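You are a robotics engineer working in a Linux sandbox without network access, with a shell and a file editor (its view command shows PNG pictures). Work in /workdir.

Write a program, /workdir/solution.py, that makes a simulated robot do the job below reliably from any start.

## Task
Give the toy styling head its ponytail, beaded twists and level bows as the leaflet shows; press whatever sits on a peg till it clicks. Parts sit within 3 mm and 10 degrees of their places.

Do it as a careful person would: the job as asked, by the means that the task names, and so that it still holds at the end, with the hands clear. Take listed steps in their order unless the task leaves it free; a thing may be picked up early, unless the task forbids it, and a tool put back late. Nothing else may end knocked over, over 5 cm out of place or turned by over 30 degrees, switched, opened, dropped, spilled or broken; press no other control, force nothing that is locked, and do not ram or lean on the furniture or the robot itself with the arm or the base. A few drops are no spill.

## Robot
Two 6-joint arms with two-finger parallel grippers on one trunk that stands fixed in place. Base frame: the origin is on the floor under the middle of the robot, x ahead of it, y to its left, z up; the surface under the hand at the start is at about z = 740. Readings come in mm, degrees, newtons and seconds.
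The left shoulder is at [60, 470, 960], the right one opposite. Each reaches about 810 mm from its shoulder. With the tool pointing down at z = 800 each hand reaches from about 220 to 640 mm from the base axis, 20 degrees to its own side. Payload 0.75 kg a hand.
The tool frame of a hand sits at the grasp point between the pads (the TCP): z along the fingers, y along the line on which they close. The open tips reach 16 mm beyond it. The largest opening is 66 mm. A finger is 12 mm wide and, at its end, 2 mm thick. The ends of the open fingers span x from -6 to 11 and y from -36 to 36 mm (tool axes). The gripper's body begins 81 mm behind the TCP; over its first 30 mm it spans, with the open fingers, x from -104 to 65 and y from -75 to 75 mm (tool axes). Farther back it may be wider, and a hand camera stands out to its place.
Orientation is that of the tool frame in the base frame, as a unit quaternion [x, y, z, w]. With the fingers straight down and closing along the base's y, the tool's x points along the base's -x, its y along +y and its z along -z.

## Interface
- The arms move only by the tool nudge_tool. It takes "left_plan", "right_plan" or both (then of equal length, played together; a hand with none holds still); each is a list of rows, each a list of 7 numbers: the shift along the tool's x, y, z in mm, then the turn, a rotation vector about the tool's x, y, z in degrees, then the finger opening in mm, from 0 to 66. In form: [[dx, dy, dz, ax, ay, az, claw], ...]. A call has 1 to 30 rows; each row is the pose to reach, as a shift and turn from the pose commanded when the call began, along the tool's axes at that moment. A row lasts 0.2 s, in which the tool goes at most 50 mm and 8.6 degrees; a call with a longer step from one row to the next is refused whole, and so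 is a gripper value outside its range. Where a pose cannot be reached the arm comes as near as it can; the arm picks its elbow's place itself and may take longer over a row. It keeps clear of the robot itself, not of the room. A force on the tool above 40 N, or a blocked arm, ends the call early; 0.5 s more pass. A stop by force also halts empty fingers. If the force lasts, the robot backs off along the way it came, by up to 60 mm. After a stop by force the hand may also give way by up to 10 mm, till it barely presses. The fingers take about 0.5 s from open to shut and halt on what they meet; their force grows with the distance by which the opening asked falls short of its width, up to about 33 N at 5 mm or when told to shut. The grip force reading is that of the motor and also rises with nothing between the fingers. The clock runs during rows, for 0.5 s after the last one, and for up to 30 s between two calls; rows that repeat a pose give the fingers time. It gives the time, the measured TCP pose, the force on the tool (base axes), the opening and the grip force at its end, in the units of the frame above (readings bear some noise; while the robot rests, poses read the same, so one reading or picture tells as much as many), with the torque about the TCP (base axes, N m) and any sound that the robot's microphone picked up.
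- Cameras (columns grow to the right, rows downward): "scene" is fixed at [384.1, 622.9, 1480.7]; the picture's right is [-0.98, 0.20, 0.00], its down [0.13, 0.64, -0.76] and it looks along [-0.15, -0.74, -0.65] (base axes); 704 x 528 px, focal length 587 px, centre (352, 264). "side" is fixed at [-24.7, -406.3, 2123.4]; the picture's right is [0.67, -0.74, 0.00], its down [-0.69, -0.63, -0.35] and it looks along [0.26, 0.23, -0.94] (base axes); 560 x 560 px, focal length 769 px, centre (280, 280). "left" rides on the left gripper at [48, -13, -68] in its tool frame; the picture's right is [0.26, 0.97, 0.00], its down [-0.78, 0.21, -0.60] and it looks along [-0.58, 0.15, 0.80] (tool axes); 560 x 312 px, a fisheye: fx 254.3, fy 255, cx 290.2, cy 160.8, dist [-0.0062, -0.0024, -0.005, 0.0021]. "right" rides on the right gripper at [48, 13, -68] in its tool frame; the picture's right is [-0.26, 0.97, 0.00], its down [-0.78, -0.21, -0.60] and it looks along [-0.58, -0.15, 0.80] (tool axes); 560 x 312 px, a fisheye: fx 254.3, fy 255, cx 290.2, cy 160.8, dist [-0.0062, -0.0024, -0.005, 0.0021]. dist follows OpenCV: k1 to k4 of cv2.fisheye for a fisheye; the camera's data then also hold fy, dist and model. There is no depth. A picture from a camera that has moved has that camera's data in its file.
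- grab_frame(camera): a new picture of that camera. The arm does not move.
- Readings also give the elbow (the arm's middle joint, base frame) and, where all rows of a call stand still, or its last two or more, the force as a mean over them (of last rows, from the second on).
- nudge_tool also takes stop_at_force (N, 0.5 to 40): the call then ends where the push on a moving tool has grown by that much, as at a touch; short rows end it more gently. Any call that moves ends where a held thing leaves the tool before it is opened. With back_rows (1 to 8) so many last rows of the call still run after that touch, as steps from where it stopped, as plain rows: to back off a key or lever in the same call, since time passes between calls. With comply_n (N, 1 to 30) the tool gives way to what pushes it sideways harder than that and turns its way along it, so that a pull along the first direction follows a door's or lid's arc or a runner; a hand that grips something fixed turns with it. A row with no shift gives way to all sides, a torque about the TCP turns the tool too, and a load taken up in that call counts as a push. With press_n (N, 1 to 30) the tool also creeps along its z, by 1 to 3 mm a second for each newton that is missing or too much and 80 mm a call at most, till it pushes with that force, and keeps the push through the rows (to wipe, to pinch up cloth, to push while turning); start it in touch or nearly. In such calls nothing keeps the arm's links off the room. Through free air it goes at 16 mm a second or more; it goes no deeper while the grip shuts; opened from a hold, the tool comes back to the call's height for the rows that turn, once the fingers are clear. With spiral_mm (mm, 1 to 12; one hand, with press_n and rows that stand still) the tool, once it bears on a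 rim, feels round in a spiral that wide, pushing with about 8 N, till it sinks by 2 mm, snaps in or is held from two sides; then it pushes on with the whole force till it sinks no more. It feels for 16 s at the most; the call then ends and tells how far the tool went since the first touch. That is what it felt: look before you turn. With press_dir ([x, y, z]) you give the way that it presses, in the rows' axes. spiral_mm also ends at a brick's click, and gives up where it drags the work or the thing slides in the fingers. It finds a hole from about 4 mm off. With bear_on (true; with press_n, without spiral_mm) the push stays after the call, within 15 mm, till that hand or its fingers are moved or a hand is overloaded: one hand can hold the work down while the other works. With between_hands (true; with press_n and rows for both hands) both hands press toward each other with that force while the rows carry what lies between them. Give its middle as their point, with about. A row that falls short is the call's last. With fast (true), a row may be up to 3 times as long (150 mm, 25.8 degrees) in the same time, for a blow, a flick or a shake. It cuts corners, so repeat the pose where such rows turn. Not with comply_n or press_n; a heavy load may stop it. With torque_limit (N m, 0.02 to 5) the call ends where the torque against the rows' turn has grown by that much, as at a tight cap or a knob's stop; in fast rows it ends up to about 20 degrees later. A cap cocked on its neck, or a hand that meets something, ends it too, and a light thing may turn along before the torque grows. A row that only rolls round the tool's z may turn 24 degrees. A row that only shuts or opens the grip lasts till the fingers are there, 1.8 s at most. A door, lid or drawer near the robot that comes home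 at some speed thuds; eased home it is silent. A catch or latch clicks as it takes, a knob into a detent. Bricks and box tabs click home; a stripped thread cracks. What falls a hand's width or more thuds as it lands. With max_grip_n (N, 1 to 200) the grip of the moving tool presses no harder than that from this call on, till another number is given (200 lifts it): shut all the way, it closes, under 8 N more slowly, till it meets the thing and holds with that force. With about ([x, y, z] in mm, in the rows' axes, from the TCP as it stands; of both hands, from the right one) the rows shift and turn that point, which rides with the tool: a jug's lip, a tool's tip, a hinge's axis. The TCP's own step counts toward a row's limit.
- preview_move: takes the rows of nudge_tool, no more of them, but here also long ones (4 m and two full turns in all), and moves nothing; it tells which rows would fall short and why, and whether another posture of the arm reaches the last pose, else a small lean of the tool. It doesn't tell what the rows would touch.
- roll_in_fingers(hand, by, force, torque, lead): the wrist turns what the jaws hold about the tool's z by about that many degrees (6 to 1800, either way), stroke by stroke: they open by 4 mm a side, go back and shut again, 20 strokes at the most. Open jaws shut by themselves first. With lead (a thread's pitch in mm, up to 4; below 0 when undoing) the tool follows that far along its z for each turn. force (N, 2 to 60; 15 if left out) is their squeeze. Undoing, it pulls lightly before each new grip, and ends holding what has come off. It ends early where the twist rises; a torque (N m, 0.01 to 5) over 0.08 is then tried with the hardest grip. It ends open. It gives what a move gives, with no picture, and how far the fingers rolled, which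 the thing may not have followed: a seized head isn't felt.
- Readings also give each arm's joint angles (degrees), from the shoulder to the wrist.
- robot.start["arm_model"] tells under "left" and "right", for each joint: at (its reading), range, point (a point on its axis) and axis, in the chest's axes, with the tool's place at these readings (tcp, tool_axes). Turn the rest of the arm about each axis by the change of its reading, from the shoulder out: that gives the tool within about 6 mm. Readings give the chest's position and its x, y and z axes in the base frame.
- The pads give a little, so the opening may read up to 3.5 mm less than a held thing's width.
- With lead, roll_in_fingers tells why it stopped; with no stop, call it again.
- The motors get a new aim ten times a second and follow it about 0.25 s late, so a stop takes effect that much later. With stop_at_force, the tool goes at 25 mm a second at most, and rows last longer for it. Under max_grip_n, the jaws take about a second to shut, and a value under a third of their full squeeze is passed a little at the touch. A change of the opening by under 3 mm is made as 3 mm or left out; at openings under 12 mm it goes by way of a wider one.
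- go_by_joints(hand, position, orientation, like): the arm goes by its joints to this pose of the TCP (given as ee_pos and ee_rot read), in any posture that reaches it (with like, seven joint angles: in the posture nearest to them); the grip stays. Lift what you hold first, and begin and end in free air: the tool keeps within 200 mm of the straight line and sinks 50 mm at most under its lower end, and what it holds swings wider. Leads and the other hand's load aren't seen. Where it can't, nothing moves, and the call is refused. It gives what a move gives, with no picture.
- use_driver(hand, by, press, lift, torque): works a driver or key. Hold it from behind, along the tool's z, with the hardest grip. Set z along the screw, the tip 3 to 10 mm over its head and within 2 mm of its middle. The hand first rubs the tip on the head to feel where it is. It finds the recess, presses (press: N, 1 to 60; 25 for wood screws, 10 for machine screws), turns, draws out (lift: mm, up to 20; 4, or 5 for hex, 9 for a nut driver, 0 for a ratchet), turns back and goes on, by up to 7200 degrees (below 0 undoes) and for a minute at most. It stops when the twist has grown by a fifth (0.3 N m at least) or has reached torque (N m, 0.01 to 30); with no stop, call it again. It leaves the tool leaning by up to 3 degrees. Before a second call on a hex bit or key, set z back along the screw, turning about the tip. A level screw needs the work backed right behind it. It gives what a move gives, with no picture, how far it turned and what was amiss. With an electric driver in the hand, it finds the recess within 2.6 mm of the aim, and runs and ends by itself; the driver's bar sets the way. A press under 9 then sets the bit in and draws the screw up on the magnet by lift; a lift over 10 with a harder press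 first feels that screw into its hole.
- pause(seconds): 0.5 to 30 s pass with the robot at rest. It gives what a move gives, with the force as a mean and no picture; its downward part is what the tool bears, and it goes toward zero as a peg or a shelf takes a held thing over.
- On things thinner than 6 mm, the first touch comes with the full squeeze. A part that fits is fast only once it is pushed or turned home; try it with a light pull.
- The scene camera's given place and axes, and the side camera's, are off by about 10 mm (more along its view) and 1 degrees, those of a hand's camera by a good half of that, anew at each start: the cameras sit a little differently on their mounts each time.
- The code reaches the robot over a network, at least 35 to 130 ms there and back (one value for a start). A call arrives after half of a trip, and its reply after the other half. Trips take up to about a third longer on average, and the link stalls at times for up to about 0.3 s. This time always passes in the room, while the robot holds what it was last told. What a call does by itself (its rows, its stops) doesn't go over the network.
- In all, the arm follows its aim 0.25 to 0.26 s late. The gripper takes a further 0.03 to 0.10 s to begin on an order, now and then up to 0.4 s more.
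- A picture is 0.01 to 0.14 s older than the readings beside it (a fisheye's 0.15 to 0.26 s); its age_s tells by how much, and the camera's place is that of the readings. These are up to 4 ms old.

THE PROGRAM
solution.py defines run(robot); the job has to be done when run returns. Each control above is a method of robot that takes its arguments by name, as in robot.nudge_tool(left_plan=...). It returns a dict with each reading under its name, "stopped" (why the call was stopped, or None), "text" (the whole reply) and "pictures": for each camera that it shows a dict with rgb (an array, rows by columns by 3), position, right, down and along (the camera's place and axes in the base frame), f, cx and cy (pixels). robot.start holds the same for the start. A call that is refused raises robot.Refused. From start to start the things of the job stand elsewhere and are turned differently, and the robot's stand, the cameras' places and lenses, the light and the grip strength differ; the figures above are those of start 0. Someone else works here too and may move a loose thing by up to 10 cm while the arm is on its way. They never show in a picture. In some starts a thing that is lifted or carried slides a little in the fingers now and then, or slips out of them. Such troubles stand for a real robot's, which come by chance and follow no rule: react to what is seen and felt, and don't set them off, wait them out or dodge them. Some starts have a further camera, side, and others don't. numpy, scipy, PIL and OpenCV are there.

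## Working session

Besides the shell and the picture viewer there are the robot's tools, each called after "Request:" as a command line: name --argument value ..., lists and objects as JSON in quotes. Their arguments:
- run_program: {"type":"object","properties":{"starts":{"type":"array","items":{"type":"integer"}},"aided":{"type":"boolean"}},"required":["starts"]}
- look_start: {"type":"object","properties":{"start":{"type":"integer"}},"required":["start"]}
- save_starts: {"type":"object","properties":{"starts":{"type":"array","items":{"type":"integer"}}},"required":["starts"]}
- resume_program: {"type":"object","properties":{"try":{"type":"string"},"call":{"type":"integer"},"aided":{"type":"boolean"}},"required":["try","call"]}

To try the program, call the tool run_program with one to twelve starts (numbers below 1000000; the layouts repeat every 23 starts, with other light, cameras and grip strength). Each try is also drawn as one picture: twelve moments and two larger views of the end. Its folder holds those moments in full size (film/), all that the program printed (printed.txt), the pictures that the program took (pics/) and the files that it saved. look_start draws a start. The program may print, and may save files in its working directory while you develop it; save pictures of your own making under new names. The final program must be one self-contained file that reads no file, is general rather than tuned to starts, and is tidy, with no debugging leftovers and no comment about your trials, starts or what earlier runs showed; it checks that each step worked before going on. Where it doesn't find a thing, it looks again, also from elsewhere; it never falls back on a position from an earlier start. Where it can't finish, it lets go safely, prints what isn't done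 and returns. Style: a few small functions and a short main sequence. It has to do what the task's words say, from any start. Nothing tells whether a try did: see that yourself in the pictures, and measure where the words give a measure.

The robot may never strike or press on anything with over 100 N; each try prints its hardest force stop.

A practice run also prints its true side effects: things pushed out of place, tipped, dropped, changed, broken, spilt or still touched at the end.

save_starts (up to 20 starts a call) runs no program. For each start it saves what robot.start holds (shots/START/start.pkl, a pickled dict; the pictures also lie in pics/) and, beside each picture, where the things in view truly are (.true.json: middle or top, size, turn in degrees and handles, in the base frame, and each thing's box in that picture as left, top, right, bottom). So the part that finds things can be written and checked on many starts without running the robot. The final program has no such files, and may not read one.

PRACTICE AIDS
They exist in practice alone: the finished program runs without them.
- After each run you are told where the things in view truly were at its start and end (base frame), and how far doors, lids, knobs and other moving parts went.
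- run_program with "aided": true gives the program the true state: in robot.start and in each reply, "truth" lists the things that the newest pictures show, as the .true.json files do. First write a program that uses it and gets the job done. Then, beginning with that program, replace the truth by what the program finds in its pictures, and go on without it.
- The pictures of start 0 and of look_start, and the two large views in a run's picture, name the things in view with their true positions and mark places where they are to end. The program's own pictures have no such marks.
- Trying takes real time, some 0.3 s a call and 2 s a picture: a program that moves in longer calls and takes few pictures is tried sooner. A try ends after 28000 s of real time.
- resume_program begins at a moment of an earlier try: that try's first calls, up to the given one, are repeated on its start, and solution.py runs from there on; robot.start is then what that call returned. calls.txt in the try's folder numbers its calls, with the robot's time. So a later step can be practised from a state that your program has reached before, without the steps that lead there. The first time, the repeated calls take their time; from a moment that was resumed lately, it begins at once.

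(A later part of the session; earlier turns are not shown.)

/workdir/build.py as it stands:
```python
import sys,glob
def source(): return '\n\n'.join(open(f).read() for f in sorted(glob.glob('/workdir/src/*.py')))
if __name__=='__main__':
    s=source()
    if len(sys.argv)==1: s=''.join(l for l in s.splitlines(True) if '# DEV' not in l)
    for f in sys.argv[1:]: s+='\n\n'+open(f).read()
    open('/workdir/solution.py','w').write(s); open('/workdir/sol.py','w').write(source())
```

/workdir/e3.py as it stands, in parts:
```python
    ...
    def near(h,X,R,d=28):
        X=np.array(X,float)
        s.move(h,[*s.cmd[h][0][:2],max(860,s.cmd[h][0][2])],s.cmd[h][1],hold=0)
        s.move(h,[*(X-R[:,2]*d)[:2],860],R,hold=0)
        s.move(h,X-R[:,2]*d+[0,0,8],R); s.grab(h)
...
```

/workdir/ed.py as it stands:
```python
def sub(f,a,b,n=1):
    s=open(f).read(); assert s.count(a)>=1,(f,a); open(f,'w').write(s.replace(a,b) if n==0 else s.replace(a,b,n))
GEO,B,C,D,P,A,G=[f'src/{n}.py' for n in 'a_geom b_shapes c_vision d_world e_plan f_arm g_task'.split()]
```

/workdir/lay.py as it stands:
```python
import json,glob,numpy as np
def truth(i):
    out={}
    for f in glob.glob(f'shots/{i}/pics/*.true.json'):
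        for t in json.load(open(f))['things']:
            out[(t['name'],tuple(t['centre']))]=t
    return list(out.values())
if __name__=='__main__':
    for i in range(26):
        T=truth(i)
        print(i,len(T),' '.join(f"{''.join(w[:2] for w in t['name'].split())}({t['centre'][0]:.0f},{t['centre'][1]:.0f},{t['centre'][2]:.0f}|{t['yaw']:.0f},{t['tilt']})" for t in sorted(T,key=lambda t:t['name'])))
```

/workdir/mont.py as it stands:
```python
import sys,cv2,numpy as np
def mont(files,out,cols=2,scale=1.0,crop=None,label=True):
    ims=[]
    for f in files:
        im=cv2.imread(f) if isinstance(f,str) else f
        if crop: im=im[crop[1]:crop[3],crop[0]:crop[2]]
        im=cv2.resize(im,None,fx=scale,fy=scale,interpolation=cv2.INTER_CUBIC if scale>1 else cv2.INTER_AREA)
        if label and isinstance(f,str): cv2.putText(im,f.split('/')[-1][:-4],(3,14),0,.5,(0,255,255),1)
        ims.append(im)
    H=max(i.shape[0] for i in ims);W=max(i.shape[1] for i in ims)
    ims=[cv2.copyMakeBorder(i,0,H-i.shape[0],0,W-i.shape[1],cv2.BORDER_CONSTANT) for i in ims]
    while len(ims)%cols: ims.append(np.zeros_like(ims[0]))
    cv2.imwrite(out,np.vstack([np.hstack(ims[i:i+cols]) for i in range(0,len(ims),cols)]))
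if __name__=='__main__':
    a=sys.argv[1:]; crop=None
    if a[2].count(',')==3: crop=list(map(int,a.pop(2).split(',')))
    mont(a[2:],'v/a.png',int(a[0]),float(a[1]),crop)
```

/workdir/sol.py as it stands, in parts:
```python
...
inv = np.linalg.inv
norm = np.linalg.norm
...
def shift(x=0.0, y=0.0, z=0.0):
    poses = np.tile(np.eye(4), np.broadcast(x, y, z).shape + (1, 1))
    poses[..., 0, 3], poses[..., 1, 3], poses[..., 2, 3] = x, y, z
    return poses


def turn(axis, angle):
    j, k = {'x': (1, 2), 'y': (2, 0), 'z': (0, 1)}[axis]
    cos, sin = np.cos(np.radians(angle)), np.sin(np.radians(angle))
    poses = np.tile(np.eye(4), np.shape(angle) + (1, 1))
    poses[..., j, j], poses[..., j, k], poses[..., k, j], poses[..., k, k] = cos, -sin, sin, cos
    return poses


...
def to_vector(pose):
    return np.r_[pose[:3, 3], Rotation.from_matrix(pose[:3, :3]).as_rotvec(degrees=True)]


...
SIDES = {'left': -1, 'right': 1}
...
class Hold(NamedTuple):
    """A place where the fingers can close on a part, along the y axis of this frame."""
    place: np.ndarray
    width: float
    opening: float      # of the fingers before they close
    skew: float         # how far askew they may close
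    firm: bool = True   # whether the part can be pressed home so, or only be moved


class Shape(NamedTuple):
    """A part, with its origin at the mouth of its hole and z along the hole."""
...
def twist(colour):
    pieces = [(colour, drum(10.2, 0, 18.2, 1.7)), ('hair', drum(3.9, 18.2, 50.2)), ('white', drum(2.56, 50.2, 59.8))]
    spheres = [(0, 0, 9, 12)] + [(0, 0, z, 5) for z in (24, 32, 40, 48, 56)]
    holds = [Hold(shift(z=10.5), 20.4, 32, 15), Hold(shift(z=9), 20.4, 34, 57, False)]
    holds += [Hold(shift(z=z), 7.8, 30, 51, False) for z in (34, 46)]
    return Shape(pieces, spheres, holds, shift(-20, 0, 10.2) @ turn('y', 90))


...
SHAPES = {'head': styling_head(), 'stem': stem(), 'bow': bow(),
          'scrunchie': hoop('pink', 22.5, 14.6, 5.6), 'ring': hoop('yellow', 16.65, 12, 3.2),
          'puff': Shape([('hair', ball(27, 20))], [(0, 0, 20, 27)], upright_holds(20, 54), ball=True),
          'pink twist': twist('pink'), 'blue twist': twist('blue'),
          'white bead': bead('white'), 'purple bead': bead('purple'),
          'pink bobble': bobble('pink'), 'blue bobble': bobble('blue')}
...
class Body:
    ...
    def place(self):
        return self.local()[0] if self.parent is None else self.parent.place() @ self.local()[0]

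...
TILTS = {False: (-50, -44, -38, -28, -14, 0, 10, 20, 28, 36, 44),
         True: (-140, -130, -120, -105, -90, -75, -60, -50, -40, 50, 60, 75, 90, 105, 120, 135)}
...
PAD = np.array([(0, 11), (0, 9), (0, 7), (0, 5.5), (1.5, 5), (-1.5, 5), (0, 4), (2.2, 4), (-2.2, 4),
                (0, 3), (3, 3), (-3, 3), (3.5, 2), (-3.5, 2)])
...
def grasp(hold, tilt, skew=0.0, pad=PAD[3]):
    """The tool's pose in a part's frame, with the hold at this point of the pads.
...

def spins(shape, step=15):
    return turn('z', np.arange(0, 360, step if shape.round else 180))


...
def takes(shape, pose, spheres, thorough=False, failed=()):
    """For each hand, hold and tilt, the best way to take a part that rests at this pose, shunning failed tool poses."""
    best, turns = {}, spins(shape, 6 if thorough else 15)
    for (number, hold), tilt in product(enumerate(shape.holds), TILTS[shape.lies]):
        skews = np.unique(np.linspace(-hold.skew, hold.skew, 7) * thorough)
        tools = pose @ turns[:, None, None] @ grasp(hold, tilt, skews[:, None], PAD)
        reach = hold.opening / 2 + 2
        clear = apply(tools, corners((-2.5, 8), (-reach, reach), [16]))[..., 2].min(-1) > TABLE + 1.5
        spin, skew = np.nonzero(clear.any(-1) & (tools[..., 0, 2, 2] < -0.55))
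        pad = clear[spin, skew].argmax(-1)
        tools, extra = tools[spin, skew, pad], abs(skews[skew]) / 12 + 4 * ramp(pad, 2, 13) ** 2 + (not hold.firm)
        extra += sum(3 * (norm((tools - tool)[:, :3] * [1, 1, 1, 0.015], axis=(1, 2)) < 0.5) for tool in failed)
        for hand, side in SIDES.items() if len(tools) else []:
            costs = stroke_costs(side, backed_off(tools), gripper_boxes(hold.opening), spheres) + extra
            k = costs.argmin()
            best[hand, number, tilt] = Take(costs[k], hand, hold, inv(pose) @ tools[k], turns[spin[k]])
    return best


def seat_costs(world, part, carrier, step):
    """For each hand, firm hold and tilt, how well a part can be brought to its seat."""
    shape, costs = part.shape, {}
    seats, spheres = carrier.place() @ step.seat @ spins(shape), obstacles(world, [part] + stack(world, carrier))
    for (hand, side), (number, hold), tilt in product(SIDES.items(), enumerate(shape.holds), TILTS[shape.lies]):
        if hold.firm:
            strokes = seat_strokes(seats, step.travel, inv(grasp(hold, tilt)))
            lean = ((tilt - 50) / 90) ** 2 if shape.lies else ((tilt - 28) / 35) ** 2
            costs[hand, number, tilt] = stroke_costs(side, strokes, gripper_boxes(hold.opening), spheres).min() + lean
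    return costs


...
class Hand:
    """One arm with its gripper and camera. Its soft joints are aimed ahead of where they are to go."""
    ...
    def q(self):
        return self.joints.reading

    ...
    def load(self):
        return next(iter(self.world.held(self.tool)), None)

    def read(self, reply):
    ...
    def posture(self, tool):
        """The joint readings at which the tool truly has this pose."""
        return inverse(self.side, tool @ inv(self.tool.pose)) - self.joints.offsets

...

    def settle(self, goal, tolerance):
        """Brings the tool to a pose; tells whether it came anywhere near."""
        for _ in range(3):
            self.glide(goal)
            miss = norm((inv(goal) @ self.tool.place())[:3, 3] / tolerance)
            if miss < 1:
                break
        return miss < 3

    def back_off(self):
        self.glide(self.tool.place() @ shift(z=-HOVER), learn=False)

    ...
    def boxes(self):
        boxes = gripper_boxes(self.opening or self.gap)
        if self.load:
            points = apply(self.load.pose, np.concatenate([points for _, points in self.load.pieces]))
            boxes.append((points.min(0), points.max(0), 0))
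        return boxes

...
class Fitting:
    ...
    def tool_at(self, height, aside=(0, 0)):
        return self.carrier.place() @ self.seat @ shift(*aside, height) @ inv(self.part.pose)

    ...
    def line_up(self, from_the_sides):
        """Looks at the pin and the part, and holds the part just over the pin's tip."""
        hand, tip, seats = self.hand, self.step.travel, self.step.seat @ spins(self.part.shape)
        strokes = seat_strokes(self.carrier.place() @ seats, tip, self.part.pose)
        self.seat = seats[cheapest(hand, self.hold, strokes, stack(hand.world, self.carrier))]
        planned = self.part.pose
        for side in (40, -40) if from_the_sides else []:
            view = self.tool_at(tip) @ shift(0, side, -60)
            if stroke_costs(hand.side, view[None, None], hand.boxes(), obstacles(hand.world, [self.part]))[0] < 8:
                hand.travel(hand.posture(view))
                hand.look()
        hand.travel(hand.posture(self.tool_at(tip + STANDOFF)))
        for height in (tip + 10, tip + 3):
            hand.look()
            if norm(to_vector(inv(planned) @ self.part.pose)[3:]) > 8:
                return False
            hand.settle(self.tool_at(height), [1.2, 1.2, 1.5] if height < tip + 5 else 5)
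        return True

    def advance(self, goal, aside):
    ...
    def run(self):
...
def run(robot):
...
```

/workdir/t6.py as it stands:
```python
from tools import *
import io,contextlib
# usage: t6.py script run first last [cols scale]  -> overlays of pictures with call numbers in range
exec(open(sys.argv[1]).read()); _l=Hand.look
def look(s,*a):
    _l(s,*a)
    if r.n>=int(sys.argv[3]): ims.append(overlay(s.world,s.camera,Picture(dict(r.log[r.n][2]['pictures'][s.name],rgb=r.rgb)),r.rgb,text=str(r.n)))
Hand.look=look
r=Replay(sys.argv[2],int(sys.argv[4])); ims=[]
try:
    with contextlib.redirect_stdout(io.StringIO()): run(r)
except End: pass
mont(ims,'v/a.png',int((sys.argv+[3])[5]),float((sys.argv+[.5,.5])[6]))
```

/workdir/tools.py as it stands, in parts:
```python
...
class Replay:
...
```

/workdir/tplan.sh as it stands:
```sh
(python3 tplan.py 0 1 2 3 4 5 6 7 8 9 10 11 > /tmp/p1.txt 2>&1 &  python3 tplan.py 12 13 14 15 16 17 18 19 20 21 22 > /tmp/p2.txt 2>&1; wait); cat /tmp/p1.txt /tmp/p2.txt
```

```bash
cd /workdir && grep -A12 "white bead left 5.1" runs/018_start8/notes.txt | cut -c1-140; python3 t6.py empty.py 18:8 238 272 3 .42
```

```text
white bead left 5.1 tilt 36 relay # 230
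   at [ 1.1 -0.1  0.1] fit 1.00 gap -0.2 held 1.00 [ 0.1 -0.   0.6] [-0.  0. -0.]
   left 1.00 1.15 [ 1.5 -0.1  0.  -0.  -0.  -0. ]
white bead right 0.8 tilt 10  # 247
   at [ 1.1 -0.3 -0.7] fit 0.88 gap -0.9 held 0.67 [0.1 0.  0.3] [ 0.  0. -0.]
   swivel 0.44 0.69 -30.0
   fit 1.00 0.00 lined 4.9,5.4,49.6 (7.1,3.3,48.4 X8.9,3.1,46.5 (-1.8,2.6,53.3 X-1.5,2.7,53.3 (-2.7,-2.9,52.1 X-2.8,-3.0,52.1 (2.3,3.5,52.6 
   fit 0.88 0.00 lined 5.0,3.9,49.4 (5.9,4.1,48.3 X8.1,3.8,46.1 (0.3,3.4,53.2 X0.4,3.3,53.2 (-4.8,-4.5,51.0 p-4.9,-5.4,44.0 (-5.6,-3.4,43.0 
   fit 0.95 0.00 lined -2.2,0.5,52.5 (-2.9,1.3,52.4 X-3.1,1.0,52.5 (-4.7,0.5,50.7 X-4.7,0.0,50.5 (-3.4,-1.5,51.0 p-3.7,-4.5,42.8 (-4.3,-3.2,
white bead: the part does not go onto its pin
   left 1.00 1.24 [-1.4  2.   0.  -0.   0.   0. ]
white bead right 0.2 tilt 20  # 412
white bead: the hand does not get to the part
```

View /workdir/v/a.png

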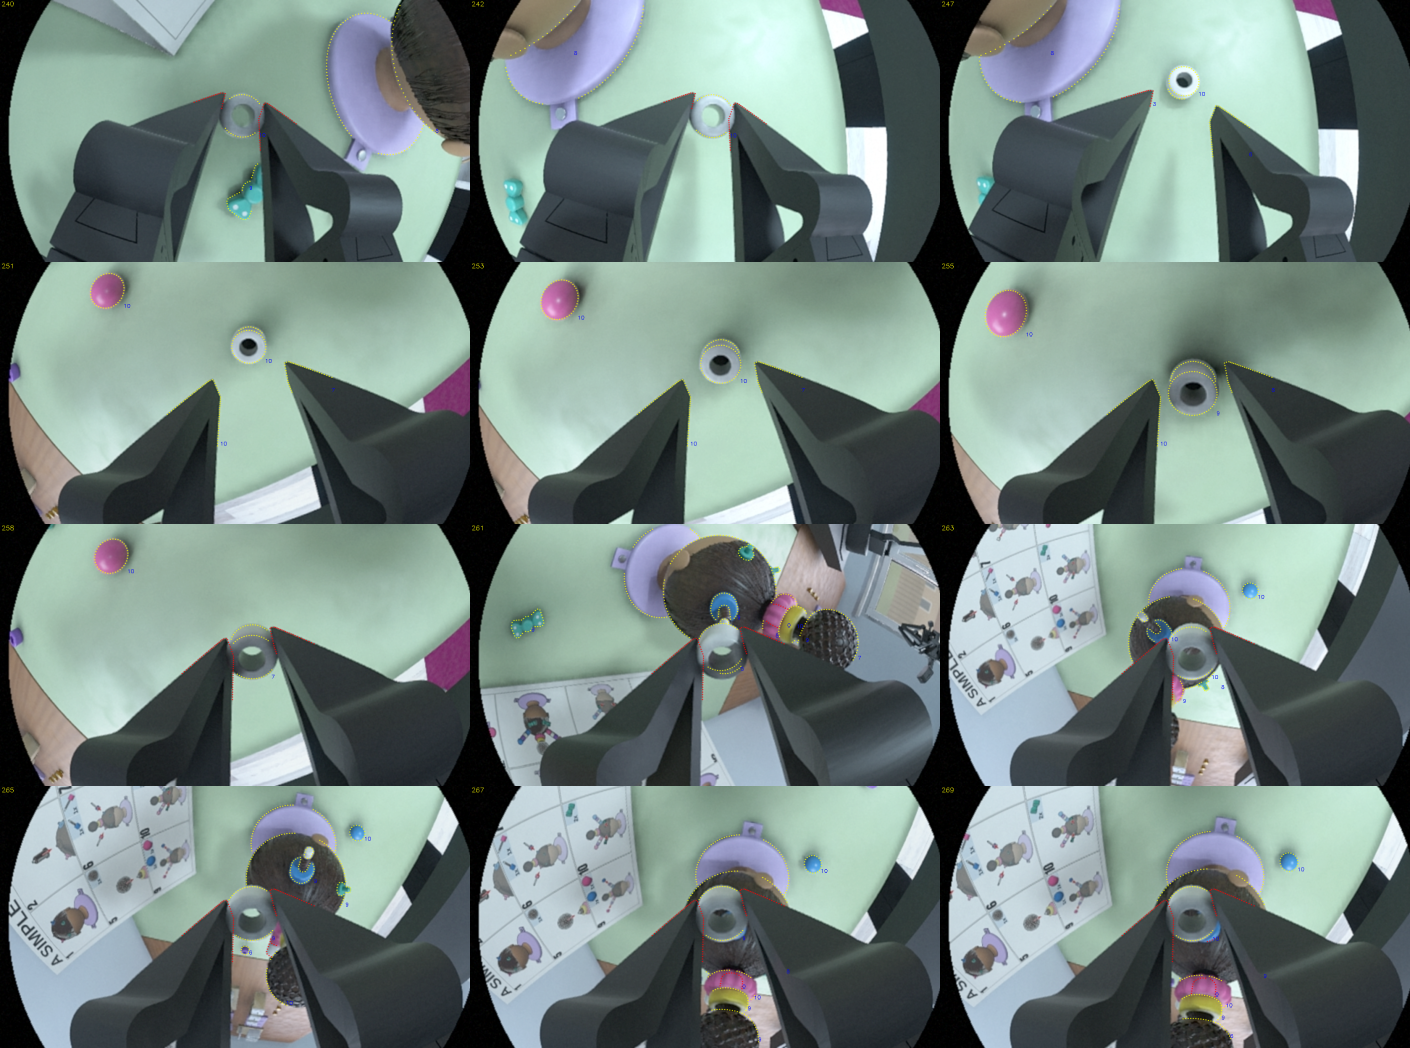

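```bash
cd /workdir && cat > t23.py <<'E'
from tools import *
import io,contextlib
_s=Hand.settle; _g=Hand.glide; LOG=[]
def settle(s,goal,tol):
    s.tr=[]; ok=_s(s,goal,tol)
    if not ok: LOG.append(f'#{r.n} {s.name} tol {tol} sure {s.aim_sure} q {s.q.round()} learnt {s.learnt.round(2).tolist()}\n   '+'\n   '.join(s.tr))
    return ok
def glide(s,*g,**k):
    _g(s,*g,**k)
    if hasattr(s,'tr'): s.tr.append(f"miss {(inv(g[-1])@s.tool.place())[:3,3].round(1)} dq {(s.q-s.posture(g[-1])).round(2)} aim-q {(s.aim-s.q).round(2)} F {s.force}")
Hand.settle=settle; Hand.glide=glide
for a in sys.argv[1:]:
    r=Replay(a)
    try:
        with contextlib.redirect_stdout(io.StringIO()): run(r)
    except End: pass
print(*LOG,sep='\n')
E
(python3 t23.py 18:6 > /tmp/a.txt & python3 t23.py 18:8 > /tmp/b.txt; wait); cat /tmp/a.txt; tail -n 4 /tmp/b.txt; grep -B1 -A3 "does not get" runs/018_start6/notes.txt | cut -c1-120
```

```text
#272 left tol 1.2 sure True q [54. 48. 78.  6. 82.  2.] learnt [[-0.08, 0.2, -0.27, -0.15, -0.2, 0.02], [0.03, -0.03, 0.13, 0.02, 0.44, 0.12]]
   miss [-0.3  1.  -0.9] dq [-0.14 -0.06 -0.07 -0.03  0.06  0.16] aim-q [ 0.14 -0.17 -0.12  0.11  0.14 -0.3 ] F [ 1.6 -2.3  2.8]
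   miss [0.3 1.  0.9] dq [-0.14  0.05  0.13  0.04 -0.03 -0.31] aim-q [ 0.2  -0.26 -0.28  0.06  0.2   0.11] F [-1.2  2.1  3.3]
   miss [ 0.3  0.9 -3.5] dq [-0.08 -0.19 -0.37 -0.18  0.56 -0.02] aim-q [ 0.19 -1.94 -0.59 -0.04 -0.15  0.23] F [-0.4 -0.5 -6.2]
#420 right tol 1.2 sure True q [ 64.  41.  91. -16.  65. -32.] learnt [[0.35, 0.15, 0.12, 0.2, -0.37, 0.14], [-0.02, -0.03, 0.18, 0.0, -0.15, 0.18]]
   miss [-1.9  0.5  0.1] dq [ 0.13  0.17 -0.22  0.18 -0.03  0.09] aim-q [-0.33 -0.34  0.34 -0.33 -0.46  0.29] F [0.3 1.8 2. ]
   miss [1.3 1.3 1.3] dq [-0.03  0.14  0.04  0.07  0.37  0.01] aim-q [-0.22 -2.01  0.18 -0.29 -0.18 -0.03] F [ 2.6  5.5 -6.2]
   miss [-6.   1.3 -3.6] dq [ 0.77  0.01 -0.48 -0.01 -0.11 -0.01] aim-q [-0.04 -1.93 -0.43 -0.24 -0.37 -0.02] F [ 1.9  1.7 -5. ]
purple bead left 0.2 tilt 28  # 264
purple bead: the hand does not get to the part
purple bead left 0.2 tilt 28  # 273
   at [-0.2  1.  -0.1] fit 1.00 gap 0.0 held 1.00 [-0.  -0.1  0.4] [-0.  0. -0.]
   fit 1.00 0.00 lined -0.2,0.7,29.6 down 0.5,1.2,2.1 tool [ 1.5  0.6 -1.7]
```

```bash
cd /workdir && python3 - <<'E'
from ed import *
s=open(A).read(); a=s.index("    def settle("); b=s.index("    def back_off(")
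open(A,'w').write(s[:a]+'''    def settle(self, goal, tolerance):
        """Brings the tool to a pose, if need be less exactly than asked; tells whether it came near."""
        for slack in (1, 1.3, 1.7, 2.2, 3):
            self.glide(goal)
            if norm((inv(goal) @ self.tool.place())[:3, 3] / tolerance) < slack:
                return True
        return False

'''+s[b:])
sub(A,"        if self.load:\n            world.swivel","        if self.load and self.load.shape.lies:\n            world.swivel")
sub(G,'''            if norm(to_vector(inv(planned) @ self.part.pose)[3:]) > 8:
                return False
            hand.settle(self.tool_at(height), [1.2, 1.2, 1.5] if height < tip + 5 else 5)
''','''            if norm(to_vector(inv(planned) @ self.part.pose)[3:]) > 8:
                return False
            if not hand.settle(self.tool_at(height), [1.2, 1.2, 1.5] if height < tip + 5 else 5):
                return False
''')
sub(B,'''    firm: bool = True   # whether the part can be pressed home so, or only be moved
''','''    firm: bool = True   # whether the part can be pressed home so, or only be moved
    tilts: tuple = ()   # the only tilts of the tool that suit it, if not all do
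''')
sub(B,'''    return Shape(pieces, spheres, holds, shift(-20, 0, 10.2)''','''    holds += [Hold(shift(15.5, 0, 9.1) @ turn('x', 90), 18.2, 28, 15, False, (90,))]
    return Shape(pieces, spheres, holds, shift(-20, 0, 10.2)''')
sub(P,'''    for (number, hold), tilt in product(enumerate(shape.holds), TILTS[shape.lies]):
        skews''','''    for number, hold, tilt in grips(shape):
        skews''')
sub(P,"for (hand, side), (number, hold), tilt in product(SIDES.items(), enumerate(shape.holds), TILTS[shape.lies]):","for (hand, side), (number, hold, tilt) in product(SIDES.items(), grips(shape)):")
sub(P,'''def spins(shape''','''def grips(shape):
    return [(number, hold, tilt) for number, hold in enumerate(shape.holds) for tilt in hold.tilts or TILTS[shape.lies]]


def spins(shape''')
E
python3 - <<'E'
from tools import *
print(grasp(SHAPES['pink twist'].holds[-1],90,pad=PAD[0])@[2.7,0,16,1])
E
bash tplan.sh | cut -c1-200
```

```text
[4.5 0.  9.1 1. ]
0 (378, -100) bobo:l0/6.1>>r36/2.2 7s
1 (428, -150) bobo:r-38R/11.2>>r36/1.4 10s
2 (428, -150) riri:r-28/5.3 whbe:r10/3.8>>l28/0.7 bobo:l36/7.1>>r36/1.5 10s
3 (478, 100) stst:r90s75R/15.3>>l75/0.6 pitw:r90s90R/11.4>>l50/1.8 bobo:l0/4.5 10s
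4 (428, 0) bltw:r61s15/5.7 5s
5 (478, -100) stst:l90s90R/6.9>>r75/0.6 pitw:l-120s38R/13.2>>l50/1.8 13s
6 (378, -100) whbe:r-14/3.4>>l20/0.3 bobo:r28R/15.2>>r0/4.2 14s
7 (428, -50) pitw:r75/5.3 bltw:r90/4.7>>r50/1.3 11s
8 (428, -50) whbe:l36/5.1>>r10/0.9 4s
9 (428, -100) whbe:r20/3.7>>l20/0.5 5s
10 (478, 50) bobo:r0/4.7>>l28/1.4 7s
11 (428, -150) pitw:r52s-15/6.7 bobo:r0/9.1 7s
12 (478, -50) stst:l-120/4.8>>l90/1.3 whbe:r0/3.6>>l28/0.5 blbo:r-51s-14R/12.3>>r28/0.3 bobo:r0/4.8>>l28/1.5 7s
13 (478, -100) riri:l0/4.5>>r28/1.2 bobo:r36/4.6 4s
14 (428, -150) bobo:r-28/11.2>>r36/1.7 6s
15 (378, -100) riri:r-14/4.3 blbo:l-51s-14R/17.7>>r20/0.6 bobo:l-50/7.5>>l20/1.2 bobo:r-28/12.4 20s
16 (428, 50) pube:r36s5/7.6 6s
17 (428, -50) bobo:r0/5.1>>l20/1.7 bobo:l37s8R/12.3>>r36/1.5 14s
18 (478, -150) whbe:r-14/4.3>>l20/1.1 whbe:r36s-3/9.0 6s
19 (428, -150) whbe:r20/4.0>>l28/0.8 bobo:l-50/9.2>>r28/2.1 11s
20 (428, -50) pitw:r75/5.6 bltw:r52s-15/5.4 4s
21 (428, 50)  4s
22 (428, -150) pitw:r66s-34R/16.2>>r60/1.3 bobo:r36R/8.5>>r36/1.3 18s
```

```bash
cd /workdir && python3 build.py dev.py && rm -rf src_019 && cp -r src src_019
```

```text
(no output)
```

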